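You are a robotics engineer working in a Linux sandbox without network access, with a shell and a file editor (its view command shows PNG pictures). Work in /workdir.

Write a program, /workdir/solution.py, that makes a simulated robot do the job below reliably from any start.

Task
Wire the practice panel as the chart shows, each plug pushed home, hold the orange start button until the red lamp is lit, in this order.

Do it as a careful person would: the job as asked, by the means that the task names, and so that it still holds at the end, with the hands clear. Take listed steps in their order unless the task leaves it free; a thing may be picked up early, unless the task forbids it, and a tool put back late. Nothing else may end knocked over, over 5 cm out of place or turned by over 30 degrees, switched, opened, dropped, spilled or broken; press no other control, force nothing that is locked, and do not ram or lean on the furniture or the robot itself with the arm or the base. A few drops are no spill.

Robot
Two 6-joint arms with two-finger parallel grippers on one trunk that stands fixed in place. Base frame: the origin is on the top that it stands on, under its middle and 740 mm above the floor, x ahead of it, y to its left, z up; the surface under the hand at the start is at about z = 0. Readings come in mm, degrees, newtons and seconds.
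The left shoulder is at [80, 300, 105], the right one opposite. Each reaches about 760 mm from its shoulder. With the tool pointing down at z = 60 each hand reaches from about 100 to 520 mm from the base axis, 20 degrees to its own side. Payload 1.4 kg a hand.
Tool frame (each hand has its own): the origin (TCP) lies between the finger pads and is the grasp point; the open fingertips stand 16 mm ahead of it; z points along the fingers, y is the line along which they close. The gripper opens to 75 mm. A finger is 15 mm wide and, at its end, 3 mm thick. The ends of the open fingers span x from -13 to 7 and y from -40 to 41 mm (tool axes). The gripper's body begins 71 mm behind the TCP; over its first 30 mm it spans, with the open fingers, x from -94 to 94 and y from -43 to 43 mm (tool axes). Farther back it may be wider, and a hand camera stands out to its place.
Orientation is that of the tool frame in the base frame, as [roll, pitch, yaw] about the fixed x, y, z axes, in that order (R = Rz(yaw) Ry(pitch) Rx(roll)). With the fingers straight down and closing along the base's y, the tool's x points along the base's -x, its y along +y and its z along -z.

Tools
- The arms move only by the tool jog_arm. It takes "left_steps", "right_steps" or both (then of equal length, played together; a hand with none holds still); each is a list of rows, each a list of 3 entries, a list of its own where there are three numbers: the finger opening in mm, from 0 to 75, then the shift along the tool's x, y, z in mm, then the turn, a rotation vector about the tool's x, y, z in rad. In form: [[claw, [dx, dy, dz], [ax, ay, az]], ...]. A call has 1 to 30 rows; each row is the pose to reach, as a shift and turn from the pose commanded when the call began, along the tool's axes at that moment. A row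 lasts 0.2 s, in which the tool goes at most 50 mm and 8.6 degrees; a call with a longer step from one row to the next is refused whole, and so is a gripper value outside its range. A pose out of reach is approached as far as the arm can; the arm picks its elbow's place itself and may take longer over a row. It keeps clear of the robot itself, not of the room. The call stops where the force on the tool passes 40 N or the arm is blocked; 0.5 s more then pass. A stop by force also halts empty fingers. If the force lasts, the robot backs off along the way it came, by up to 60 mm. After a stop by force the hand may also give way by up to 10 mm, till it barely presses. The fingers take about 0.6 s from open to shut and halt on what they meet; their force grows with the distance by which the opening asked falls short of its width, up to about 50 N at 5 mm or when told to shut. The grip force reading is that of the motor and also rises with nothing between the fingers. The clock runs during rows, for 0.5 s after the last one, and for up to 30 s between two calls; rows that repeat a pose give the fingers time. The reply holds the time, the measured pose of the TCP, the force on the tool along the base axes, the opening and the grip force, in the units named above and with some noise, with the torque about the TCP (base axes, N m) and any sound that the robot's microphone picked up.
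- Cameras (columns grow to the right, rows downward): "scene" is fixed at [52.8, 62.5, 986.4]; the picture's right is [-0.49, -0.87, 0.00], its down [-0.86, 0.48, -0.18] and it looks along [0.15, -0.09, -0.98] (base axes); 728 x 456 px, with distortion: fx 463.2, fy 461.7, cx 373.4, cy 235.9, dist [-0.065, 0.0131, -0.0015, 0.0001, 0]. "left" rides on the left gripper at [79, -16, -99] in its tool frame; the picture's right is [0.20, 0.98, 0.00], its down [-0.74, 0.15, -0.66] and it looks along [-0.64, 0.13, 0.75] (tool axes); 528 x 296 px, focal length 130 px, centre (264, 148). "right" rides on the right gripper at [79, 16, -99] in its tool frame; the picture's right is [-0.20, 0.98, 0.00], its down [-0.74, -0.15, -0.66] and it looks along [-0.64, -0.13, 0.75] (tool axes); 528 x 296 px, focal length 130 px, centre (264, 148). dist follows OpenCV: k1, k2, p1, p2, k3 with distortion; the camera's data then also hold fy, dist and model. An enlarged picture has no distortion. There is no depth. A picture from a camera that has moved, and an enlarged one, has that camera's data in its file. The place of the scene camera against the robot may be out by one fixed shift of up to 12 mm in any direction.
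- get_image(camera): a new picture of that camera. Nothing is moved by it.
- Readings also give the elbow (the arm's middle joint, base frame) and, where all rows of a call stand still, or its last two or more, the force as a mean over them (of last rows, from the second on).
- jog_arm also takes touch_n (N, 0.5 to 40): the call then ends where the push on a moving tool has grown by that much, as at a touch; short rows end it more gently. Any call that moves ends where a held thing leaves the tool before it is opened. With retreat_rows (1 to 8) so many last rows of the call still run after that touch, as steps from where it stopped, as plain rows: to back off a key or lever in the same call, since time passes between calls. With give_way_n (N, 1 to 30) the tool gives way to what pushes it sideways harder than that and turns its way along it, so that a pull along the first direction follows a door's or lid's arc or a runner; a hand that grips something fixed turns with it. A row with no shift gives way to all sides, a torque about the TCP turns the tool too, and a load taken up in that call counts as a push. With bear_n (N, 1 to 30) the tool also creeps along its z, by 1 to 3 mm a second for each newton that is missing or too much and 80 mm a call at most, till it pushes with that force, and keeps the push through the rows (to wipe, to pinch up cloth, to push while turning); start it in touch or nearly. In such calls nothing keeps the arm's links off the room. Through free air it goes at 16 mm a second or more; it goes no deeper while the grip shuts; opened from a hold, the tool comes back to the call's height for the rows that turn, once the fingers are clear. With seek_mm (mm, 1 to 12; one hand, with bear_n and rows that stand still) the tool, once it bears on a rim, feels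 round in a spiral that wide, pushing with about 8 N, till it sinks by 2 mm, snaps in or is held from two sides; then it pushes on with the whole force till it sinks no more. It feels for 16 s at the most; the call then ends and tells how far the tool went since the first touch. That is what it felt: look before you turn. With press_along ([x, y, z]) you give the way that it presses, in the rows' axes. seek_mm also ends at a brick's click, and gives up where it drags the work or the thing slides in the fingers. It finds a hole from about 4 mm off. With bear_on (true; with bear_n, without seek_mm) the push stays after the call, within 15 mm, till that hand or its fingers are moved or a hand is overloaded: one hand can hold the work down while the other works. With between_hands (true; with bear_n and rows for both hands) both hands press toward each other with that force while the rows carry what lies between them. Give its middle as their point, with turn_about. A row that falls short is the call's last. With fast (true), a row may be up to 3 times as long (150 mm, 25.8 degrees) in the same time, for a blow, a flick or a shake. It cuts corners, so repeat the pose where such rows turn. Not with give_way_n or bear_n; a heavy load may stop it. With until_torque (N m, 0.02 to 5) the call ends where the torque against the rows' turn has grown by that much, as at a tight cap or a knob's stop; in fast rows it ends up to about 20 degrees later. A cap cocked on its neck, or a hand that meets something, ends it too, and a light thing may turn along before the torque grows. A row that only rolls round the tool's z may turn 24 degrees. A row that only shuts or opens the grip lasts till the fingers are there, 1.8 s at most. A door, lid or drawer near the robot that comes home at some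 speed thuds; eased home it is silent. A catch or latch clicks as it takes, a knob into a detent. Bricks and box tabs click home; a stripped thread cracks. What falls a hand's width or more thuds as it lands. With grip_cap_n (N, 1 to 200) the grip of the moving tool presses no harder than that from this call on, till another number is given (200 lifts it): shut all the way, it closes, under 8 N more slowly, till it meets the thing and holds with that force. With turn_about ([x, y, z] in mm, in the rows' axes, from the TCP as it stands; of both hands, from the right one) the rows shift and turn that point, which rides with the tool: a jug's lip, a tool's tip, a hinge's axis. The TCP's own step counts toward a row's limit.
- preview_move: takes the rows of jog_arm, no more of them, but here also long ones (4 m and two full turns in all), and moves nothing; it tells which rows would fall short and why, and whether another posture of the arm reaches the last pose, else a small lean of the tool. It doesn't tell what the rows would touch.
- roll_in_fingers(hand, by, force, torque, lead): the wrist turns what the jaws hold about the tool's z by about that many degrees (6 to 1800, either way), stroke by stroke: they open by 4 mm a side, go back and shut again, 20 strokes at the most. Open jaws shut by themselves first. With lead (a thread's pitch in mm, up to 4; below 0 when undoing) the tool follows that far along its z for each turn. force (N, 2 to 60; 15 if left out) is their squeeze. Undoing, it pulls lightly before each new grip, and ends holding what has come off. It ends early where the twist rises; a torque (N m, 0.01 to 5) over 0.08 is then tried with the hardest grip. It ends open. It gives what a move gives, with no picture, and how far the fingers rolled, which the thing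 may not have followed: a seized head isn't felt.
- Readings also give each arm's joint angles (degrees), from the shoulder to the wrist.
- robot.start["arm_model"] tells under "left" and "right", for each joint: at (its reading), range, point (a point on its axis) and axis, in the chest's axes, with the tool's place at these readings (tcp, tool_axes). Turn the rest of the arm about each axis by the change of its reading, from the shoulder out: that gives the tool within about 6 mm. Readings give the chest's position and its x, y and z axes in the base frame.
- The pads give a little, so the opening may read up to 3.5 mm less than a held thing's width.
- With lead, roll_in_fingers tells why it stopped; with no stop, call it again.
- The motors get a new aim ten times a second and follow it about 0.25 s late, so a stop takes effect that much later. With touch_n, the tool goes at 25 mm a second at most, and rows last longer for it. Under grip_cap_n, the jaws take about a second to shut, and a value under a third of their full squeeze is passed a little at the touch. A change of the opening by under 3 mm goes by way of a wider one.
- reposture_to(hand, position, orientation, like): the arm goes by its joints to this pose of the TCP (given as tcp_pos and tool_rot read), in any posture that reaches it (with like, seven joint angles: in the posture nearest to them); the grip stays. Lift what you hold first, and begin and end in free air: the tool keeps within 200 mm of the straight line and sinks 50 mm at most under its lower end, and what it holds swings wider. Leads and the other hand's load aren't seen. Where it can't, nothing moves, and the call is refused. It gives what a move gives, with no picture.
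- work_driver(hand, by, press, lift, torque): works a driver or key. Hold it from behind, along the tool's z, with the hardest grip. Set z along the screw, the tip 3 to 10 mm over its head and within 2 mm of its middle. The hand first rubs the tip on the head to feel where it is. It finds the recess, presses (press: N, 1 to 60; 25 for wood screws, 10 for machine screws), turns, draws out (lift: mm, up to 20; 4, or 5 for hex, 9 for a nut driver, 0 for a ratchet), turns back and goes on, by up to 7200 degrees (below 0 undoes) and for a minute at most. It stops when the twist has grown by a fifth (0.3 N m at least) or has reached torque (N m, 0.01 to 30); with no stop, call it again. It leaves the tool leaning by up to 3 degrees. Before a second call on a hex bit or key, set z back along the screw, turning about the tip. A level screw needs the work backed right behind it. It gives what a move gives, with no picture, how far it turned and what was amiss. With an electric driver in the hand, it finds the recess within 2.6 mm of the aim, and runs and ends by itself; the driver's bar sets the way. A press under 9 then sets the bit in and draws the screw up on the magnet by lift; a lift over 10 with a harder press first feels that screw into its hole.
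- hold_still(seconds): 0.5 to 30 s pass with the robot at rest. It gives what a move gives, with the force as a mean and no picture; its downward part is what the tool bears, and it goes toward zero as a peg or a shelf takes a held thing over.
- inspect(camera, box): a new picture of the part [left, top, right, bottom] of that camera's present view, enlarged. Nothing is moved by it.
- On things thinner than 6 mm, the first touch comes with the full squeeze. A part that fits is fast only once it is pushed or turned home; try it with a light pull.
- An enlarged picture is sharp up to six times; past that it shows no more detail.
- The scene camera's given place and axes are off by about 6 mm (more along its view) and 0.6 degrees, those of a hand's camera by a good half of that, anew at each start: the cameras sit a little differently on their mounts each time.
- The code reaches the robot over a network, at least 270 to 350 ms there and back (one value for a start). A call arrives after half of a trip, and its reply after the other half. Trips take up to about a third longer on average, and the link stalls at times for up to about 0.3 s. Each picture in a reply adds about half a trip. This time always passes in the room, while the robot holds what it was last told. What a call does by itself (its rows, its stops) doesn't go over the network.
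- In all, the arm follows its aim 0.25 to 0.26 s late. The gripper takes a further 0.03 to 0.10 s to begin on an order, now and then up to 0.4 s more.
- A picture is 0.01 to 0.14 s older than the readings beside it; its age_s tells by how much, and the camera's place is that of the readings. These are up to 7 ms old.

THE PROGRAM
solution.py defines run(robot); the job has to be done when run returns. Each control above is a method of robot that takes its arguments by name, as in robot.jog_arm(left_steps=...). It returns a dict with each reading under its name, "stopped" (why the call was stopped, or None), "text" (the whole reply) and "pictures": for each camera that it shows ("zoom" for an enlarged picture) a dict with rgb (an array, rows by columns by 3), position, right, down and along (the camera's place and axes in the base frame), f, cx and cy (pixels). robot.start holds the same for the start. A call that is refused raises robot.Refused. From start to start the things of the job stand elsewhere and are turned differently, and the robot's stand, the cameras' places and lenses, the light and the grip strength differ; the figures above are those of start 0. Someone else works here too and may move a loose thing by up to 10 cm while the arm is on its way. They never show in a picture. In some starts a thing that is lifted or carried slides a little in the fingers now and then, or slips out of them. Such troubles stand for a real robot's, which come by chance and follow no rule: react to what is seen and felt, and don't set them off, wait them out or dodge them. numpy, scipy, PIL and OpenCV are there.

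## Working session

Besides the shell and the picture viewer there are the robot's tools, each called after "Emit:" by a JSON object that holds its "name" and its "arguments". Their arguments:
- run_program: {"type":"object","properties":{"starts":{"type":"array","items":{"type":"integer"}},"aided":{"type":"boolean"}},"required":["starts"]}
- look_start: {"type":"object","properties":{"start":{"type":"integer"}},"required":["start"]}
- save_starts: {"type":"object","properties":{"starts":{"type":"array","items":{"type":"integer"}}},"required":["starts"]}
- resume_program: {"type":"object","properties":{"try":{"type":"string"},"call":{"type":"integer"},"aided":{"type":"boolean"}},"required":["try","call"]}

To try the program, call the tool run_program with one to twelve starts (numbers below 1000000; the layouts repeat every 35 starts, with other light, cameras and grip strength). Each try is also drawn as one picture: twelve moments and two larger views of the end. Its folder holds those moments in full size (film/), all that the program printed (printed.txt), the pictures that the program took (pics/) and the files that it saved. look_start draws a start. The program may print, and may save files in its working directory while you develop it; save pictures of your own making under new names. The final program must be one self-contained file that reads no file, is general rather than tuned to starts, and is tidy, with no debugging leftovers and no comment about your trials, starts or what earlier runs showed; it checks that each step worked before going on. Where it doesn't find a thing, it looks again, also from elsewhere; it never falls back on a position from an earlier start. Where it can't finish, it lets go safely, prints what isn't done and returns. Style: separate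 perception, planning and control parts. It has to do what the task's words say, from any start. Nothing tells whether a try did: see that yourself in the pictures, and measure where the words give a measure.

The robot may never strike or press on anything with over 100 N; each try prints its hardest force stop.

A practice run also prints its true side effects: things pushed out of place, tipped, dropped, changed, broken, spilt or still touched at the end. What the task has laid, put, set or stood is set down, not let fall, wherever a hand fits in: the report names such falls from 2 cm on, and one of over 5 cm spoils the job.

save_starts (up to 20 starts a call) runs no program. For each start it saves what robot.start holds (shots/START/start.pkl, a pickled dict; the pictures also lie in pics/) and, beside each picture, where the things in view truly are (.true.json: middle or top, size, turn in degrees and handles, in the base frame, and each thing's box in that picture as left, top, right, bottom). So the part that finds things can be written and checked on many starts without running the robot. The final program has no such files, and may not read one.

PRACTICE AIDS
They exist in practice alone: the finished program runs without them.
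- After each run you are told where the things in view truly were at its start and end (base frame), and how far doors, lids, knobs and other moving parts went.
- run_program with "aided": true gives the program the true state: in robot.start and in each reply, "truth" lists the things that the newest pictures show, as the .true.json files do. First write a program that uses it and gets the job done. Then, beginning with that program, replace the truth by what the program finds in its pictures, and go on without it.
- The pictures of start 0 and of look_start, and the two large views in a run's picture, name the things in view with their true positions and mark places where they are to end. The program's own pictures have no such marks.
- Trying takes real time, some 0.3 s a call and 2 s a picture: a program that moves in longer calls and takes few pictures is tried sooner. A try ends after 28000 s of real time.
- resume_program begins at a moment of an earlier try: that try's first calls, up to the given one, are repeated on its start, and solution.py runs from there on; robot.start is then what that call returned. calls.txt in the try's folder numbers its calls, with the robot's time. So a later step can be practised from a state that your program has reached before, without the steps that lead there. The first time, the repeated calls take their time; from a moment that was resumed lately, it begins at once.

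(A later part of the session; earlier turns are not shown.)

```bash
cd /workdir && cat parts/c_pictures.py parts/d_panel.py
```

```text
# ======================================================================================================
# Perception: pictures, spots, edges and the fingers
# ======================================================================================================

CIRCLE = heading(np.arange(16) * 22.5)[:, :2]


def camera_pose(picture):
    return pose(nearest_rotation([picture[key] for key in ('right', 'down', 'along')]), picture['position'])


class View:
    """A picture as a pinhole camera. Its pose (axes: right, down, along) is in doubt by (degrees, mm)."""

    def __init__(self, picture, camera, doubt):
        self.rgb = np.ascontiguousarray(picture['rgb'], np.uint8)
        self.f = float(picture['f'])
        self.centre = np.array([picture['cx'], picture['cy']], float) - 0.5
        self.size = np.array(self.rgb.shape[1::-1])
        self.pose, self.doubt = camera, np.repeat(doubt, 3)
        if 'dist' in picture:
            bent, straight = (np.array([[self.f, 0, self.centre[0]], [0, fy, self.centre[1]], [0, 0, 1]])
                              for fy in (picture['fy'], self.f))
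            self.rgb = cv2.undistort(self.rgb, bent, np.array(picture['dist']), None, straight)

    @property
    def eye(self):
        return self.pose[:3, 3]

    def project(self, points, camera=None):
        camera = self.pose if camera is None else camera
        p = (np.asarray(points, float) - camera[:3, 3]) @ camera[:3, :3]
        return self.f * p[..., :2] / np.maximum(p[..., 2:], 1e-3) + self.centre

    def rays(self, pixels):
        xy = (np.asarray(pixels, float) - self.centre) / self.f
        return unit(np.concatenate([xy, np.ones_like(xy[..., :1])], -1)) @ self.pose[:3, :3].T

    def on_level(self, pixels, z):
        rays = self.rays(pixels)
        return self.eye + rays * ((z - self.eye[2]) / np.minimum(rays[..., 2], -1e-3))[..., None]

    def scale_at(self, point):
        """Pixels to the millimetre."""
        return self.f / max((point - self.eye) @ self.pose[:3, 2], 20)

    def shows(self, pixels, border=1):
        return ((pixels >= border) & (pixels <= self.size - 1 - border)).all(-1)

    def sample(self, pixels, image=None):
        image = self.rgb if image is None else image
        flat = np.clip(np.asarray(pixels, np.float32).reshape(-1, 2), -9, 9999)
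        grid = np.resize(flat, (len(flat) // 1024 + 1, 1024, 2))
        values = cv2.remap(image, grid, None, cv2.INTER_LINEAR, borderMode=cv2.BORDER_REPLICATE)
        return values.reshape(-1, *image.shape[2:])[:len(flat)].reshape(np.shape(pixels)[:-1] + image.shape[2:])

    def mask(self, points):
        """The pixels that the convex hull of the points covers."""
        covered = np.zeros(self.rgb.shape[:2], np.uint8)
        pairs = (points[:, None] + np.linspace(0, 1, 9)[:, None, None, None] * (points - points[:, None])).reshape(-1, 3)
        pairs = pairs[(pairs - self.eye) @ self.pose[:3, 2] > 10]
        if len(pairs):
            cv2.fillConvexPoly(covered, cv2.convexHull(np.clip(self.project(pairs), -2e4, 2e4).astype(np.int32)), 1)
        return covered > 0


def colour_name(rgb, white):
    r, g, b = np.asarray(rgb, float) / np.maximum(white, 1)
    top, low = max(r, g, b), min(r, g, b)
    if top - low < 0.14 or top - low < 0.3 * top:
        return 'dark' if top < 0.75 else 'white'
    hue = np.degrees(np.arctan2(np.sqrt(3) * (g - b), 2 * r - g - b)) % 360
    names = [(13, 'red'), (37, 'orange'), (75, 'yellow'), (175, 'green'), (207, 'cyan'), (290, 'blue'), (361, 'red')]
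    return next(name for limit, name in names if hue < limit)


@dataclass
class Spots:
    pixels: np.ndarray
    radii: np.ndarray
    colours: np.ndarray


def find_spots(view):
    """Compact dark or coloured spots on a white ground."""
    grey = view.rgb.min(2)
    found = []
    for level in range(36, 215, 16):
        for contour in cv2.findContours((grey < level).astype(np.uint8), cv2.RETR_LIST, cv2.CHAIN_APPROX_NONE)[0]:
            if not 6 <= len(contour) <= 900 or cv2.contourArea(contour, True) > 0:
                continue
            x, y, w, h = cv2.boundingRect(contour)
            if x == 0 or y == 0 or x + w >= view.size[0] or y + h >= view.size[1] or min(w, h) < 2:
                continue
            m = cv2.moments(cv2.drawContours(np.zeros((h, w), np.uint8), [contour - [x, y]], 0, 1, -1), True)
            spread = np.array([[m['mu20'], m['mu11']], [m['mu11'], m['mu02']]]) / m['m00'] + np.eye(2) / 12
            values, axes = np.linalg.eigh(spread)
            radii = 2 * np.sqrt(values)
            if m['m00'] < 0.9 * np.pi * radii.prod() or radii[1] > 6 * radii[0]:
                continue
            middle = np.array([x + m['m10'] / m['m00'], y + m['m01'] / m['m00']])
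            outside = view.sample(middle + (CIRCLE * (1.3 * radii + 1.5)) @ axes.T).astype(float)
            inside = np.median(view.sample(middle + (CIRCLE * 0.62 * radii) @ axes.T), 0)
            white = np.median(outside[np.argsort(outside.min(1))[len(CIRCLE) // 3:]], 0)
            if white.min() >= 0.78 * white.max() and inside.min() <= 0.72 * white.min():
                off_level = abs(level - (inside.min() + white.min()) / 2)
                found.append((off_level, middle, np.sqrt(radii.prod()), colour_name(inside, white)))
    spots = [(np.full(2, -999.0), 1.0, 'none')]
    for _, middle, radius, name in sorted(found, key=lambda spot: spot[0]):
        if all(np.hypot(*(middle - other)) > 0.7 * min(radius, r) + 0.5 or max(radius, r) > 1.8 * min(radius, r)
               for other, r, _ in spots):
            spots.append((middle, radius, name))
    return Spots(*map(np.array, zip(*spots)))


def profiles(view, image, pixels, normals, steps):
    along = np.stack([-normals[:, 1], normals[:, 0]], 1)
    lines = pixels[:, None] + steps[:, None] * normals[:, None]
    return sum(view.sample(lines + k * along[:, None], image) for k in (-0.7, 0, 0.7)) / 3


def steepest(rise, offsets):
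    """The offset of each row's peak, near ones preferred, and its height (0 where there is none)."""
    best = (rise[:, 1:-1] * (1 - 0.4 * (offsets[1:-1] / offsets[-1]) ** 2)).argmax(1) + 1
    before, peak, after = (rise[np.arange(len(best)), best + k] for k in (-1, 0, 1))
    fraction = np.clip(0.5 * (after - before) / np.maximum(2 * peak - before - after, 1e-6), -1, 1)
    return offsets[best] + 0.5 * fraction, peak * ((peak >= before) & (peak >= after))


def find_edges(view, image, pixels, normals, reach):
    """Where the image rises most steeply along each normal within reach pixels, and by how much."""
    steps = np.arange(-reach - 1.5, reach + 1.75, 0.5)
    profile = profiles(view, image, pixels, normals, steps)
    offsets, heights = steepest(profile[:, 4:] - profile[:, :-4], steps[2:-2])
    return pixels + offsets[:, None] * normals, heights * view.shows(pixels, 2)


def centre_edges(view, pixels, normals):
    """Edges moved to where the colour changes fastest, which does not favour the darker side."""
    steps = np.arange(-3, 3.25, 0.5)
    profile = profiles(view, view.rgb.astype(np.float32), pixels, normals, steps)
    mix = (profile * unit(profile[:, -1] - profile[:, 0])[:, None]).sum(-1)
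    offsets, heights = steepest(mix[:, 4:] - mix[:, :-4], steps[2:-2])
    return pixels + (offsets * (heights > 0))[:, None] * normals


def find_fingertip(view, tip):
    """The pixel of a dark fingertip that is near the given point; None where it does not stand out."""
    end, root, beside = view.project([tip, tip + [0, np.sign(tip[1]), -10], tip + [0, 1, 0]])
    along = unit(end - root)
    steps = np.arange(-16, 10, 0.1)[:, None, None] * along + np.arange(-12, 12, 0.1)[:, None] * [along[1], -along[0]]
    pixels = end + length(beside - end) * steps
    patch = view.sample(pixels).max(2)
    dark, light = np.percentile(patch[:30], 8), np.median(patch)
    count, labels = cv2.connectedComponents((patch < (dark + light) / 2).astype(np.uint8))
    finger = labels == 1 + np.bincount(labels[0], minlength=count + 1)[1:].argmax()
    widths = finger.sum(1) / 10
    last = np.flatnonzero(np.r_[9, widths[1:]] > 1.2)[-1]
    if light < 1.5 * dark + 10 or not 60 < last < len(widths) - 5 or not 2 < widths[last - 25] < 9:
        return None
    return pixels[last - 20:last][finger[last - 20:last]].mean(0)


def find_camera_seat(view, gap):
    """The camera's true pose from the open fingers, for a view posed in the tool's frame; or None."""
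    tips = np.array([FINGER_MARK + [0, gap / 2, 0]] * 2) * [[1, 1, 1], [1, -1, 1]]
    pixels = [find_fingertip(view, tip) for tip in tips]
    if any(pixel is None for pixel in pixels):
        return None
    result = least_squares(lambda shift: (view.project(tips, shifted(view.pose, shift)) - pixels).ravel(), np.zeros(3))
    return shifted(view.pose, result.x) if length(result.fun) < 0.8 * view.scale_at(tips[0]) else None
# ======================================================================================================
# Perception: the panel and the chart
# ======================================================================================================


class Board:
    """A flat pattern of spots: their places in its own frame, radii and colours, and its face's normal."""

    def __init__(self, points, radii, colours, normal):
        self.points, self.radii = np.array(points, float), np.array(radii, float)
        self.colours, self.normal = np.array(colours), normal

    def match(self, view, spots, place, camera, slack):
        """Parts and spots that agree in colour, size and place (slack in mm at the board), and a score."""
        points = apply(place, self.points)
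        local = apply(inv(camera), points)
        seen = unit(np.c_[(spots.pixels - view.centre) / view.f, np.ones(len(spots.radii))])
        miss = length(unit(local)[:, None] - seen) * length(local)[:, None]
        slant = np.abs(unit(points - camera[:3, 3]) @ (place[:3, :3] @ self.normal))
        radii = self.radii * view.f / length(local) * np.sqrt((slant + 0.15) / np.maximum(unit(local)[:, 2], 0.1) ** 3)
        ratio = (spots.radii + 0.5) / (radii[:, None] + 0.5)
        miss[(self.colours[:, None] != spots.colours) | (ratio < 0.62) | (ratio > 1.45)] = np.inf
        nearest = miss.argmin(1)
        parts = np.flatnonzero((miss.min(1) < slack) & (miss.argmin(0)[nearest] == np.arange(len(points))))
        return parts, nearest[parts], float(np.sum(1 - 0.6 * miss[parts, nearest[parts]] / slack))

    def fit_camera(self, view, spots, place, camera, doubt):
        """The camera pose that explains the spots best, near the view's own; and its score."""
        change = change_between(view.pose, camera)
        for slack in (15, 9):
            parts, hits, _ = self.match(view, spots, place, nudged(view.pose, change), slack)
            points, noise = apply(place, self.points[parts]), 0.3 + 0.04 * spots.radii[hits, None]

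            def misfit(c):
                return np.r_[((view.project(points, nudged(view.pose, c)) - spots.pixels[hits]) / noise).ravel(), c / doubt]
            change = least_squares(misfit, change, loss='soft_l1', x_scale=doubt, max_nfev=25).x
        camera = nudged(view.pose, change)
        return camera, self.match(view, spots, place, camera, 6)[2]

    def search(self, view, spots, doubt):
        """Where the board stands on the table: its place, the camera pose that goes with it, and a score."""
        options = [(i, view.on_level(spots.pixels[j], self.points[i, 2]) * [1, 1, 0])
                   for i, j in zip(*np.nonzero(self.colours[:, None] == spots.colours)) if self.colours[i] != 'dark']
        places = []
        for n, (i, p) in enumerate(options):
            for k, q in options[:n]:
                a, b = self.points[[i, k]] * [1, 1, 0]
                if length(b - a) > 40 and 0.82 < length(q - p) / length(b - a) < 1.2:
                    places.append(placed(turn(UP, bearing(q - p) - bearing(b - a)), (a + b) / 2, (p + q) / 2))
        places.sort(key=lambda place: -self.match(view, spots, place, view.pose, 15)[2])
        results = [(place, *self.fit_camera(view, spots, place, view.pose, doubt)) for place in places[:4]]
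        return max(results, key=lambda result: result[2], default=(None, None, 0))

    def locate_camera(self, view, spots):
        """The camera's true pose from the board at the origin, and a score."""
        distances = length(self.points - view.eye)
        drawn, seen = unit(self.points - view.eye), view.rays(spots.pixels)
        near = length(drawn[:, None] - seen) < (10 + view.doubt[3]) / distances[:, None] + 2.5 * np.radians(view.doubt[0])
        cameras = [nudged(view.pose, np.r_[np.degrees(np.cross(seen[j], drawn[i])), 0, 0, 0])
                   for i, j in zip(*np.nonzero(near & (self.colours[:, None] == spots.colours)))]
        cameras.sort(key=lambda camera: -self.match(view, spots, IDENTITY, camera, 15)[2])
        results = [self.fit_camera(view, spots, IDENTITY, camera, view.doubt) for camera in cameras[:3]]
        return max(results, key=lambda result: result[1], default=(view.pose, 0))


PANEL = Board([(x, y, (foot + top) / 2) for x, y, _, foot, top, _ in ROUND_PARTS.values()],
              [part[2] for part in ROUND_PARTS.values()], [part[5] for part in ROUND_PARTS.values()], UP)
CHART = Board([on_chart(*part[:2]) for part in ROUND_PARTS.values()],
              [CHART_SCALE * part[2] for part in ROUND_PARTS.values()],
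              [part[5] for part in ROUND_PARTS.values()], CHART_NORMAL)


def round_outline(name, eye):
    """The silhouette of a round part: points, outward directions, and which of them face the eye."""
    x, y, radius, foot, top, _ = ROUND_PARTS[name]
    out = heading(np.arange(28) * 360 / 28)
    near = out[:, :2] @ (eye[:2] - [x, y]) > radius
    return [x, y, 0] + radius * out + np.where(near, foot, top)[:, None] * UP, out, near


def square_outline(middle, half, count):
    out = np.repeat(heading(np.arange(4) * 90.0), count, 0)
    along = np.tile(np.linspace(-0.85, 0.85, count), 4)[:, None] * np.cross(UP, out)
    return middle + (out + along) * np.r_[half, 0], out


def panel_outline(eye):
    """Points on the panel's level edges, and the directions in which they get lighter."""
    pieces = [round_outline(name, eye)[:2] for name in SOCKETS]
    for name in ('FUSE', 'RUN', 'READY'):
        points, out, near = round_outline(name, eye)
        pieces.append((points[near], out[near]))
    pieces.append(square_outline(top_of('SUPPLY'), [15, 15], 6))
    points, out = square_outline(PANEL_TOP * UP, PANEL_HALF, 16)
    return tuple(map(np.concatenate, zip(*pieces, (points, -out))))


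def refine_on_panel(view, camera):
    """Sharpen a camera pose on the panel's edges. Gives the pose and how many edges agree with it."""
    image = np.log(view.rgb.min(2).astype(np.float32) + 20)
    change, agreeing = change_between(view.pose, camera), 0
    for reach in (2.5, 1.0):
        points, out = panel_outline(camera[:3, 3])
        seen = view.shows(view.project(points, camera), 3) & ((points - camera[:3, 3]) @ camera[:3, 2] > 15)
        if seen.sum() < 20:
            return camera, 0
        points, out = points[seen], out[seen]
        pixels = view.project(points, camera)
        normals = unit(view.project(points + 0.05 * np.cross(UP, out), camera) - pixels) @ [[0, -1], [1, 0]]
        normals *= np.sign(((view.project(points + 0.05 * out, camera) - pixels) * normals).sum(1))[:, None]
        scale = view.f / np.median(length(points - camera[:3, 3]))
        edges, heights = find_edges(view, image, pixels, normals, np.ceil(1 + reach * scale))
        points, normals, edges = (a[heights > 0.15] for a in (points, normals, edges))
        if len(points) < 20:
            return camera, 0
        edges = centre_edges(view, edges, normals)

        def misfit(c):
            miss = ((view.project(points, nudged(view.pose, c)) - edges) * normals).sum(1)
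            return np.r_[miss / (0.25 + 0.08 * scale), c / view.doubt]
        result = least_squares(misfit, change, loss='cauchy', x_scale=view.doubt, max_nfev=20)
        change, agreeing = result.x, int((np.abs(result.fun[:-6]) < 2).sum())
        camera = nudged(view.pose, change)
    return camera, agreeing


def find_panel(view):
    """The panel's place in the frame of the view's pose, or None."""
    place, _, score = PANEL.search(view, find_spots(view), view.doubt)
    return place if score >= 9 else None


def locate_on_panel(view):
    """Correct the view's pose by the panel in it. Tells whether enough of the panel was seen."""
    camera, score = PANEL.locate_camera(view, find_spots(view))
    known = bool(view.doubt[0] < 2)
    starts = [camera] * (score >= (2 if known else 5)) + [view.pose] * (known and score < 5)
    camera, agreeing = max((refine_on_panel(view, start) for start in starts), key=lambda r: r[1], default=(None, 0))
    if agreeing < 50 or (np.abs(change_between(view.pose, camera)) > 4 * view.doubt).any():
        return False
    view.pose = camera
    return True


def read_chart(view):
    """The chart's place and its wiring {colour: two sockets}; either is None where it was not made out."""
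    place, camera, score = CHART.search(view, find_spots(view), np.repeat([3.0, 15.0], 3))
    if score < 5.5:
        return None, None
    ends = {}
    for name, (x, y) in SOCKETS.items():
        disc, paper = (view.project(apply(place, [on_chart(*xy) for xy in [x, y] + radius * CIRCLE]), camera)
                       for radius in (4.5, 12))
        around = view.sample(paper).astype(float)
        white = np.median(around[np.argsort(around.min(1))[len(CIRCLE) // 2:]], 0)
        readable = view.shows(disc).all() and white.min() > 0.75 * white.max()
        ends.setdefault(colour_name(np.median(view.sample(disc), 0), white) if readable else 'unseen', []).append(name)
    ends.pop('dark', None)
    whole = sorted(ends) == sorted(LEAD_COLOURS) and all(len(pair) == 2 for pair in ends.values())
    sheet = view.pose @ inv(camera) @ place
    middle = apply(sheet, on_chart(0, 0)) * [1, 1, 0]
    return placed(turn(UP, bearing(sheet[:3, 1]) - 90), on_chart(0, 0) * [1, 1, 0], middle), ends if whole else None


def lamp_glow(view):
    """How bright the RUN lamp is against the panel around it, in red and in the other channels."""
    lens = top_of('RUN') + np.concatenate([radius * heading(np.arange(12) * 30.0) for radius in (3, 6, 9)])
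    around = top_of('RUN') * [1, 1, 0] + PANEL_TOP * UP + 21 * heading(np.arange(24) * 15.0)
    return np.median(view.sample(view.project(lens)), 0) / np.percentile(view.sample(view.project(around)), 70, axis=0)


def is_lit(glow, unlit):
    return glow[0] > 1.25 * unlit[0]
```

```bash
cd /workdir && cat parts/e_plugs.py parts/f_planning.py
```

```text
# ======================================================================================================
# Perception: plugs
# ======================================================================================================


def tint(view, colour):
    """How much each pixel looks like a lead's colour, or like the brass of a pin: about 0 to 1."""
    r, g, b = np.moveaxis(view.rgb.astype(np.float32), 2, 0)
    top = np.maximum(np.maximum(r, g), b) + 20
    if colour == 'red':
        return np.clip((r - np.maximum(g, b) - 0.8 * np.abs(g - b)) / top / 0.55, 0, 1)
    if colour == 'yellow':
        return np.clip((np.minimum(r, g) - b - np.maximum(np.abs(r - g) - 0.15 * top, 0)) / top / 0.55, 0, 1)
    if colour == 'green':
        return np.clip(((g - r) / top - 0.15) / 0.4, 0, 1) * np.clip((g - b) / top / 0.12, 0, 1)
    if colour == 'blue':
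        return np.clip((b - np.maximum(r, g)) / top / 0.4, 0, 1)
    return np.clip((r - b) / top / 0.4 + 0.3, 0, 1.5)


def stencil(along, across):
    return np.array([(z, w) for z in along for w in across], float)


# Points (along the plug, across it) that have the lead's colour, and points beside it that do not.
STENCILS = {'body': stencil((-3, -9, -15, -21, -27), (-4, 0, 4)), 'boot': stencil((-37, -41), (0,)),
            'left': stencil((-3, -11, -19, -27), (9.5,)), 'right': stencil((-3, -11, -19, -27), (-9.5,)),
            'front': stencil((5,), (-4.5, 4.5)), 'rim': stencil((2.5,), (-4, 4)), 'neck': stencil((-41,), (-6, 6)),
            'pin': stencil((8, 13), (0,)), 'cable': stencil((-47, -52, -57), (-6, -4, -2, 0, 2, 4, 6)),
            'beyond': stencil((24, 28, 32), (-6, -4, -2, 0, 2, 4, 6))}


def stencil_values(view, image, plugs):
    """The image under each stencil for a stack of plug poses."""
    origins, axes = plugs[:, None, :3, 3], plugs[:, None, :3, 2]
    across = unit(np.cross(axes, origins - view.eye))
    return {name: view.sample(view.project(origins + points[:, :1] * axes + points[:, 1:] * across), image)
            for name, points in STENCILS.items()}


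def plug_likeness(view, image, plugs):
    """How well each pose explains a plug in the tinted image: up to about 1."""
    values = stencil_values(view, image, plugs)
    mean = {name: v.mean(1) for name, v in values.items()}
    cable, beyond = (values[name].reshape(len(plugs), 3, -1).max(2).mean(1) for name in ('cable', 'beyond'))
    shape = mean['body'] - 0.35 * (mean['left'] + mean['right']) - 0.25 * mean['front'] - 0.2 * mean['neck']
    return 0.7 * shape + mean['body'] * (0.15 * mean['boot'] - 0.15 * mean['pin'] + 0.15 * cable - 0.1 * beyond)


def plug_outline(view, plug):
    """Points on the plug's silhouette (in its own frame), their pixels, outward normals and parts."""
    hulls = {}
    for name, corners in PLUG_PARTS.items():
        pixels = view.project(apply(plug, corners)).astype(np.float32)
        order = cv2.convexHull(pixels, returnPoints=False)[:, 0]
        hulls[name] = corners[order], pixels[order]
    found = []
    for name, (corners, pixels) in hulls.items():
        others = [hull[1] for other, hull in hulls.items() if other != name]
        for a, b, p, q in zip(corners, np.roll(corners, -1, 0), pixels, np.roll(pixels, -1, 0)):
            normal = unit([q[1] - p[1], p[0] - q[0]])
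            count = int(length(b - a) / 1.5 + 0.6) * (length(q - p) > 0.3)
            for share in (np.arange(count) + 0.5) / max(count, 1):
                pixel = p + share * (q - p)
                if all(cv2.pointPolygonTest(hull, tuple(map(float, pixel + normal)), True) < -1 for hull in others):
                    found.append((a + share * (b - a), normal, name))
    return tuple(map(np.array, zip(*found)))


@dataclass
class Sighting:
    """A plug's pose, and the shares of its body's and its pin's outline that the picture bears out."""
    pose: np.ndarray
    body: float
    pin: float
    likeness: float = 0.0

    @property
    def middle(self):
        return apply(self.pose, PLUG_MIDDLE)

    @property
    def worth(self):
        return self.body + self.likeness


def fit_plug(view, image, plug, doubts, visible=None):
    """Sharpen a plug's pose on its outline in the tinted image.

    doubts(pose) gives what speaks against a pose, in standard deviations; visible(points) tells which
    points of the world nothing known hides. Blur may make the outline a little wide or narrow."""
    images = {False: -image, True: -tint(view, 'brass')}
    scale, shares, swell = view.scale_at(plug[:3, 3]), (0.0, 0.0), 0.0
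    for reach in (3.0, 1.5, 0.8):
        points, normals, names = plug_outline(view, plug)
        pixels = view.project(apply(plug, points))
        seen = view.shows(pixels, 3) & (visible(apply(plug, points)) if visible else True)
        points, normals, pixels, brass = points[seen], normals[seen], pixels[seen], names[seen] == 'pin'
        edges, heights = pixels.copy(), np.zeros(len(pixels))
        for kind in set(brass):
            edges[brass == kind], heights[brass == kind] = find_edges(
                view, images[kind], pixels[brass == kind], normals[brass == kind], np.ceil(1 + reach * scale))
        good = heights > np.where(brass, 0.06, 0.12)
        if good.sum() < 10:
            return Sighting(plug, 0.0, 0.0)
        points, normals, edges, start = points[good], normals[good], edges[good], plug
        edges = np.where(brass[good, None], centre_edges(view, edges, normals), edges)

        def moved(c):
            return start @ pose(from_rotvec([c[0], c[1], 0]), c[2:5])

        def misses(c):
            miss = ((view.project(apply(moved(c), points)) - edges) * normals).sum(1) + c[5] * ~brass[good]
            return miss / (0.35 + 0.1 * scale * reach)

        def misfit(c):
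            miss = misses(c)
            return np.r_[0.6 * np.sign(miss) * np.sqrt(np.log1p(miss ** 2)), doubts(moved(c)), c[5] / 0.3]
        change = least_squares(misfit, np.r_[np.zeros(5), swell], max_nfev=15).x
        plug, swell = moved(change), change[5]
        good[good] = np.abs(misses(change)) < 2
        shares = [good[brass == kind].sum() / max((brass == kind).sum(), 8) for kind in (False, True)]
    return Sighting(plug, *shares, plug_likeness(view, image, plug[None])[0])


def unlikely_pixels(view, room):
    """Where the picture shows things that have a lead's colour but are no loose plug."""
    hulls = [apply(seated_plug(socket), PLUG_PARTS['body'] * [1.3, 1.3, 1]) for socket in room.seated]
    hulls += [disc(top_of(name), ROUND_PARTS[name][2]) for name in ('JOG', 'START', 'RUN', 'READY')]
    if room.chart is not None:
        hulls.append(apply(room.chart, [up * CHART_SLOPE + [0, y, 0] for up in (15, 310) for y in (-210, 210)]))
    return reduce(np.logical_or, map(view.mask, hulls))


def likely_middles(view, image, ignored):
    """Places at the height of a lying plug's axis that are well inside a coloured patch."""
    rows, columns = np.nonzero((image > 0.45) & ~ignored)
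    pixels = np.stack([columns, rows], 1)[::1 + len(rows) // 20000]
    middles = []
    for level in (PLUG_RADIUS, PANEL_TOP + PLUG_RADIUS):
        points = view.on_level(pixels, level)
        on_panel = (np.abs(points[:, :2]) < PANEL_HALF + 10 * np.sign(level - PANEL_TOP)).all(1)
        points = points[(on_panel == (level > PANEL_TOP)) & (box_distance(points[:, :2], *WORK_ZONE) < 0)]
        middles.append(np.unique(np.round(points / [2.5, 2.5, 1]), axis=0) * [2.5, 2.5, 1])
    middles = np.concatenate(middles)
    fill = view.sample(view.project(middles[:, None] + 3.5 * heading(np.arange(8) * 45.0)), image).mean(1)
    return middles[fill > 0.5][np.argsort(-fill[fill > 0.5])[:2500]]


def find_lying_plugs(view, colour, ignored):
    """Plugs of one colour that lie on the table or the panel, the surest first; ignored masks pixels."""
    image = tint(view, colour)
    middles, axes, options = likely_middles(view, image, ignored), heading(np.arange(0, 360, 10.0)), []
    for first in range(0, len(middles), 150):
        plugs = frame(axes, UP, middles[first:first + 150, None] - PLUG_MIDDLE[2] * axes)
        scores = plug_likeness(view, image, plugs.reshape(-1, 4, 4)).reshape(len(plugs), -1)
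        options += [Sighting(row[score.argmax()], 0, 0, score.max()) for row, score in zip(plugs, scores) if score.max() > 0.4]

    def distinct(sightings, apart):
        kept = []
        for sighting in sorted(sightings, key=lambda s: -s.worth):
            if len(kept) < 5 and all(length(view.project(sighting.middle) - view.project(other.middle))
                                     > apart * view.scale_at(other.middle) for other in kept):
                kept.append(sighting)
        return kept

    def fit(start):
        return fit_plug(view, image, start.pose, lambda plug: [(apply(plug, PLUG_MIDDLE)[2] - start.middle[2]) / 2.5,
                                                               np.degrees(plug[2, 2]) / 3])
    return [sighting for sighting in distinct(map(fit, distinct(options, 11)), 9) if sighting.worth > 1.33]


def find_held_plug(view, colour, before, angle):
    """The plug between the fingers, for a view posed in the tool's frame; or None.

    The pads keep it in the hand's middle plane, which the camera sees from a little to one side: that gives
    its distance. The picture tells little about its angle, so the given one is trusted unless another fits
    much better. Only the part in front of the pads is lit well enough to count."""
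    image, eye, sunk = tint(view, colour), view.eye, grip_place(before)[1]

    def fit(start, wanted, spread):
        def visible(points):
            share = (np.sign(eye[1]) * PLUG_RADIUS - eye[1]) / (points[:, 1] - eye[1])
            x, _, z = (eye + share[:, None] * (points - eye)).T
            return ~((share < 1.08) & (x < 9) & (z < FINGER_TIP + 2)) & ((points - PINCH) @ start[:3, 2] > 3)

        def doubts(held):
            return [(grip_place(held)[1] - sunk) / 3, held[1, 3] / 0.1, np.degrees(held[1, 2]) / 0.5,
                    (grip_angle(held) - wanted) / spread]
        return fit_plug(view, image, start, doubts, visible)

    def slid(wanted):
        starts = held_plug(wanted, np.arange(5.0, 38), sunk)
        values = stencil_values(view, image, starts)
        return starts[(values['body'][:, :6].mean(1) - values['front'].mean(1) - 0.5 * values['rim'].mean(1)).argmax()]

    def merit(sighting):
        return sighting.body + 0.5 * sighting.pin

    best = fit(before, angle, 0.7)
    if merit(best) < 1.0:
        best = max(best, fit(slid(angle), angle, 0.7), key=merit)
    if merit(best) < 0.8:
        turned = max((fit(slid(other), other, 6) for other in (5, 25, 45, 65, 85)), key=merit)
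        best = turned if merit(turned) > max(merit(best) + 0.3, 1.05) else best
    return best if merit(best) > 0.6 else None


def find_standing_plug(view, colour, socket):
    """How far a plug stands out of a socket beyond home; None if none is seen in it."""
    image, home = tint(view, colour), seated_plug(socket)

    def doubts(plug):
        return [*((plug[:2, 3] - home[:2, 3]) / 0.4), *(np.degrees(plug[:2, 2]) / 2)]
    best = max((fit_plug(view, image, shifted(home, rise * UP), doubts) for rise in (0, 5, 10)), key=lambda s: s.worth)
    return best.pose[2, 3] - SOCKET_TOP if best.worth > 0.8 else None
# ======================================================================================================
# Planning
# ======================================================================================================

BEST_GRIP_ANGLE, GRIP_ANGLES = 32.0, (12.0, 45.0)
PICK_OPENING, RELEASE_OPENING, LOOK_OPENING, WIDE_OPEN = 27.0, 20.0, 27.0, 74.0
PIVOT_HEIGHT, PIVOT_SWING, WRIST_GIVE = 65.0, 54.0, 5.0
LEASH = LEAD_LENGTH - 45


def hand_balls(opening, camera_y):
    """Balls (x, y, z, radius) that cover a hand with some room for error, in the tool's frame."""
    finger = [(5, 14, 2), (-2, 14, 2), (3.5, 5, 3.5), (-9, 5, 3.5), (2, -8, 5.5), (-20, -7, 5.5), (0, -24, 8), (-18, -24, 8),
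              (-35, -24, 8), (-2, -44, 11), (-28, -44, 11), (-53, -44, 11), (-82, -62, 14)]
    return np.array([(x, side * (opening / 2 + 0.8 * r), z, r) for x, z, r in finger for side in (-1, 1)]
                    + [(x, y, -77, 18) for x in (-6, -44, -82) for y in (-30, 0, 30)]
                    + [(-44, 0, z, 38) for z in (-110, -140, -170)]
                    + [(20, 0, -122, 16), (55, camera_y / 2, -118, 16), (88, camera_y, -109, 26)])


def plug_balls(held):
    along = np.array([(16, 2.5), (8, 2.5), (-4, 6.5), (-17, 6.5), (-30, 6.5)])
    return np.c_[apply(held, along[:, :1] * UP), along[:, 1]]


def tilted(camera_side, tilt):
    """Tool rotations with the fingers down and the camera toward a level direction, sunk by a tilt."""
    angle = np.radians(tilt)[..., None]
    return frame(-np.cos(angle) * UP - np.sin(angle) * camera_side, np.cross(camera_side, UP), np.zeros(3))[..., :3, :3]


def shortfall(value, wanted):
    return np.maximum(1 - value / wanted, 0) ** 2


@dataclass
class Choice:
    """A planned tool pose, what it costs, and the direction that belongs to it."""
    cost: float
    tool: np.ndarray
    way: np.ndarray = None


@dataclass
class Room:
    """What the hands have to keep clear of."""
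    pole: np.ndarray
    chart: np.ndarray = None
    seated: dict = field(default_factory=dict)

    def plug_distance(self, points):
        return reduce(np.minimum, [segment_distance(points, top_of(socket), top_of(socket) + 65 * UP) - PLUG_RADIUS
                                   for socket in self.seated], np.full(points.shape[:-1], 999.0))

    def sight_room(self, eyes, target):
        """How far the lines of sight to a target pass from the seated plugs."""
        return self.plug_distance(target + np.linspace(0, 1, 25)[:, None] * (eyes - target)[:, None]).min(1)

    def distance(self, points):
        x, _, z = np.moveaxis(points, -1, 0)
        from_pole = length(points[..., :2] - self.pole[:2])
        distances = [z, BACK_WALL - x, from_pole - 26, np.maximum(from_pole - 52, z - 40), self.plug_distance(points)]
        distances += [box_distance(points, *box) for box in FIXED_BOXES]
        if self.chart is None:
            distances.append(box_distance(points, *CHART_ZONE))
        else:
            local = apply(inv(self.chart), points)
            behind = box_distance(local, CHART_SIZE * [0, -0.5, 0], CHART_SIZE * [1, 0.5, 1])
            distances.append(np.maximum(local @ CHART_NORMAL, behind) - 10)
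        return reduce(np.minimum, distances)


class Planner:
    """Chooses poses and routes for one arm while the other stands still."""

    def __init__(self, room, arm, other):
        self.room, self.arm, self.other = room, arm, other

    def clearance(self, q, opening, held=None, anchor=None):
        """The least free room around the arm for a stack of joint angles; anchor is the lead's fixed end."""
        model, other = self.arm.model, self.other
        balls = hand_balls(opening, model.seat[1, 3])
        balls = balls if held is None else np.r_[balls, plug_balls(held)]
        tools, joints = model.tool(q), model.skeleton(q)
        hand = apply(tools, balls[:, :3])
        links = [joints[:, k] + share * (joints[:, k + 1] - joints[:, k]) for k in (0, 1) for share in (0.25, 0.5, 0.75, 1)]
        points, radii = np.concatenate([hand, np.stack(links, 1)], 1), np.r_[balls[:, 3], [45] * len(links)]
        chain = [other.model.foot, *other.model.skeleton(other.q), other.tool[:3, 3]]
        rods = [*zip(chain, chain[1:], (55, 50, 45, 45, 65)), (chain[-2], other.camera[:3, 3], 40)]
        distances = reduce(np.minimum, [segment_distance(points, a, b) - r for a, b, r in rods], self.room.distance(points))
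        upper_arm = joints[:, :1] + np.linspace(0, 0.8, 6)[:, None] * (joints[:, 1:2] - joints[:, :1])
        own = np.minimum(length(hand[:, :, None] - upper_arm[:, None]).min(2) - 42,
                         segment_distance(hand, model.foot, model.foot + 90 * UP) - 50)
        clear = np.minimum((distances - radii).min(1), (own - balls[:, 3]).min(1))
        return clear if anchor is None else np.minimum(clear, LEASH - length(tools[:, :3, 3] - anchor))

    def rate(self, stages, opening, least=0.0, wanted=12.0, held=None, anchor=None):
        """What it costs to go through each row of tool poses (stage, option, 4, 4); infinite where it cannot."""
        q, margin = self.arm.model.solve(np.asarray(stages))
        margin = margin.min(0)
        costs, able = np.full(len(margin), np.inf), np.flatnonzero(margin > 1.5)
        if len(able):
            clear = np.min([self.clearance(stage[able], opening, held, anchor) for stage in q], 0)
            twist = ((q[0, able, 4] - 90) / 60) ** 2 + (q[0, able, 5] / 150) ** 2
            costs[able] = np.where(clear < least, np.inf, twist + 4 * shortfall(margin[able], 10) + 4 * shortfall(clear, wanted))
        return costs

    @staticmethod
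    def ranked(costs, tools, ways=None):
        return [Choice(costs[i], tools[i], None if ways is None else ways[i])
                for i in np.argsort(costs) if np.isfinite(costs[i])]

    def rests(self):
        """Folded poses off to the arm's own side, where it is out of the way and out of the picture."""
        model = self.arm.model
        ahead, outward = bearing(model.base[:3, 0]), np.sign(model.kinematics.foot[1])
        swing, reach = grid(np.r_[-30:91:15.0], [230.0, 270.0])
        way = heading(ahead + outward * swing)
        tools = pose(tilted(-way, np.full(len(way), 35.0)), model.foot + reach[:, None] * way + 200 * UP)
        return self.ranked(self.rate([tools], LOOK_OPENING, 5, 60) + ((swing - 55) / 50) ** 2 + reach / 200, tools)

    def outlooks(self, target, stand_off, clearance, tilts=(10, 25, 40, 55)):
        """Poses from which the fingers point at a target, so that the camera has it in free view."""
        azimuth, tilt, roll, distance = grid(np.r_[0:360:20.0], np.array(tilts, float), [-30.0, 0, 30], stand_off)
        R = tilted(heading(azimuth), tilt) @ turn(UP, roll)
        tools = pose(R, target - distance[:, None] * R[:, :, 2])
        hidden = shortfall(self.room.sight_room(apply(tools, self.arm.model.seat[:3, 3]), target), 12)
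        return self.ranked(self.rate([tools], LOOK_OPENING, clearance, clearance + 30) + (tilt / 90) ** 2 + 2 * hidden, tools)

    def unlike(self, choices, count):
        """The best choice and others that differ most from it and from each other in their joint angles."""
        q = self.arm.model.solve(np.array([choice.tool for choice in choices]).reshape(-1, 4, 4))[0]
        costs, taken = np.array([choice.cost for choice in choices]), [0][:len(choices)]
        while 0 < len(taken) < min(count, len(choices)):
            taken.append(int((length(q[:, None] - q[taken]).min(1) - 12 * costs).argmax()))
        return [choices[i] for i in taken]

    def grasps(self, plug, others=()):
        """Ways to take a lying plug by its body, best first. Each way is the direction to come in from."""
        side, tip, lean, skew = grid([1.0, -1.0], np.r_[-24:25:8.0], np.r_[-24:25:12.0], [-18.0, 0, 18])
        axis = plug[:3, 2]
        R = tilted(side[:, None] * heading(bearing(axis) + skew), -tip) @ turn([1, 0, 0], lean)
        tools = placed(R, PINCH, apply(plug, [0, 0, -HOLD_BACK]))
        ways = unit(UP - 0.5 * R[:, :, 2])
        tips = apply(tools, [[1, y, FINGER_TIP] for y in (-PICK_OPENING / 2 - 1.5, PICK_OPENING / 2 + 1.5)])
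        costs = self.rate([shifted(tools, rise * ways) for rise in (8, 45)], PICK_OPENING, 0, 5)
        for other in others:
            apart = segment_distance(tips, apply(other, [0, 0, -BOOT_END]), apply(other, PIN_TIP)).min(1)
            costs += 12 * shortfall(apart - PLUG_RADIUS, 9)
        angle = np.degrees(np.arctan2(R[:, :, 0] @ axis, R[:, :, 2] @ axis))
        costs += np.abs(angle - BEST_GRIP_ANGLE) / 15 + 3 * (np.abs(angle - BEST_GRIP_ANGLE) > PIVOT_SWING + 6)
        return self.ranked(costs + (lean / 14) ** 2 + (skew / 13) ** 2, tools, ways)

    def pivots(self, held, near, far_end=None, anchor=None):
        """Poses in which the panel's wall has turned a held plug upright. Each way points out of that wall."""
        angle = grip_angle(held)
        turned = np.clip(BEST_GRIP_ANGLE - WRIST_GIVE * np.sign(angle - BEST_GRIP_ANGLE) - angle, -PIVOT_SWING, PIVOT_SWING)
        sites, ways = (a[:, None].repeat(6, 1).reshape(-1, 3) for a in square_outline(PIVOT_HEIGHT * UP, PANEL_HALF, 13))
        extra, askew = (np.tile(a, len(sites) // 6) for a in grid([0.0, 10.0], [-14.0, 0, 14]))
        R = tilted(np.sign(turned) * heading(bearing(ways) + askew), angle + turned - np.sign(turned) * extra)
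        tools = placed(R, PINCH, sites + PLUG_RADIUS * ways)
        start = self.pivot_start(held, tools, ways)
        costs = self.rate([tools, start, shifted(start, 45 * UP)], 2 * PLUG_RADIUS, 0, 8, anchor=anchor)
        costs += self.rate([start], 2 * PLUG_RADIUS, 0, 6, held) + 1.5 * (extra > 0) + (askew / 11) ** 2
        costs += 0 if far_end is None else np.maximum(length(sites - far_end) - 200, 0) / 25
        return self.ranked(costs + sum(length(sites - point) for point in near) / 150, tools, ways)

    @staticmethod
    def pivot_start(held, tool, way):
        """The pose from which the pin sets out toward the wall, low enough to ride up it."""
        tip = apply(tool @ held, PIN_TIP)
        beyond = ((apply(tool, PINCH) - tip) * way).sum(-1) - PLUG_RADIUS
        return shifted(tool, (beyond[..., None] + 12) * way - np.clip(tip[..., 2:] - 24, 0, 16) * UP)

    def insertions(self, held, socket, anchor=None):
        """Tool poses with the held plug home in a socket that the camera can see on the way."""
        tools = seated_plug(socket) @ pose(turn(UP, np.r_[0:360:10.0]), np.zeros(3)) @ inv(held)
        stages = [tools, shifted(tools, (PIN_LENGTH + 4) * UP), shifted(tools, 70 * UP)]
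        costs = self.rate(stages, RELEASE_OPENING, 0, 14, anchor=anchor)
        free = self.room.sight_room(apply(stages[1], self.arm.model.seat[:3, 3]), top_of(socket))
        return self.ranked(costs + np.where(free < 4, np.inf, 4 * shortfall(free, 22)), tools)

    def berths(self, held, near, others, anchor=None):
        """Poses that lay a held plug on the open table, as flat as the hand can. Each way is its pin's direction."""
        sites = np.concatenate([square_outline(np.zeros(3), PANEL_HALF + apart, 7)[0] for apart in (70, 120)])
        site, azimuth = grid(np.arange(len(sites)), np.r_[0:360:30.0])
        side = np.sign(grip_angle(held))
        R = tilted(heading(azimuth), np.full(len(site), np.clip(grip_angle(held) - 90 * side, -24, 24)))
        tools, balls = placed(R, PINCH, sites[site]), np.r_[plug_balls(held), hand_balls(0, 0)[:4]]
        tools = shifted(tools, -(apply(tools[0], balls[:, :3])[:, 2] - balls[:, 3]).min() * UP)
        costs = self.rate([shifted(tools, rise * UP) for rise in (8, 60)], RELEASE_OPENING, 0, 6, anchor=anchor)
        costs += sum(8 * shortfall(length(sites[site] - other[:3, 3]), 70) for other in others)
        return self.ranked(costs + length(sites[site] - near) / 80, tools, side * heading(azimuth))

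    def presses(self, button, lamp):
        """Poses with the shut fingertips on a button and a lamp in the camera's view."""
        azimuth, tilt = grid(np.r_[0:360:15.0], [0.0, 10, 20, 30])
        tools = placed(tilted(heading(azimuth), tilt), SHUT_TIPS, button)
        costs = self.rate([shifted(tools, rise * UP) for rise in (6, 35, 70)], 0, 0, 5)
        crowd = self.room.plug_distance(apply(tools, hand_balls(0, 0)[:, :3])).min(1)
        eyes = apply(tools, self.arm.model.seat[:3, 3])
        hidden = shortfall(self.room.sight_room(eyes, lamp), 20) + shortfall(angle_between(lamp - eyes, button - eyes), 12)
        return self.ranked(costs + ((tilt - 15) / 20) ** 2 + 4 * shortfall(crowd, 50) + 4 * hidden, tools)

    def route(self, goal, opening, held=None, anchor=None):
        """Joint angles to pass on the way to a goal, keeping clear of everything; None if there is no way."""
        model, start = self.arm.model, self.arm.q
        low, high = (model.kinematics.limits + [3, -3]).T
        ends = np.array([start, goal])
        lifted = [model.solve(shifted(model.tool(ends), rise * UP))[0] for rise in (30, 70, 130)]
        raised = [ends + [0, -back, fold, -fold / 2, 0, 0] for back, fold in ((10, 0), (20, 8), (35, 25), (45, 15))]
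        nodes = np.r_[ends, np.clip(np.concatenate(lifted + raised), low, high)]
        pairs = np.array(np.triu_indices(len(nodes), 1))
        shares = (1 - np.cos(np.linspace(0, np.pi, 17)))[:, None] / 2
        paths = nodes[pairs[0], None] + shares * (nodes[pairs[1]] - nodes[pairs[0]])[:, None]
        tools = model.tool(paths)
        steps = length(np.diff(tools[..., :3, 3], axis=1)) + 1.5 * length(np.diff(paths, axis=1))
        clear = self.clearance(paths.reshape(-1, 6), opening, held, anchor).reshape(len(paths), -1)
        height = tools[..., 2, 3]
        over_panel = np.maximum(1 - box_distance(tools[..., :2, 3], -PANEL_HALF, PANEL_HALF) / 60, 0).clip(0, 1)
        toll = 1 + 25 * shortfall(clear, 30) + 8 * shortfall(height, 110 + 90 * over_panel)
        costs = 30 + (steps * (toll[:, 1:] + toll[:, :-1]) / 2).sum(1)
        allowed = clear.min(1) > min(0, clear[0, 0], clear[0, -1]) - 2
        graph = np.zeros((len(nodes), len(nodes)))
        graph[tuple(pairs[:, allowed])] = costs[allowed]
        totals, before = dijkstra(graph, directed=False, indices=0, return_predecessors=True)
        if not np.isfinite(totals[1]):
            return None
        order = [1]
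        while before[order[0]] != 0:
            order.insert(0, before[order[0]])
        return nodes[order]
```

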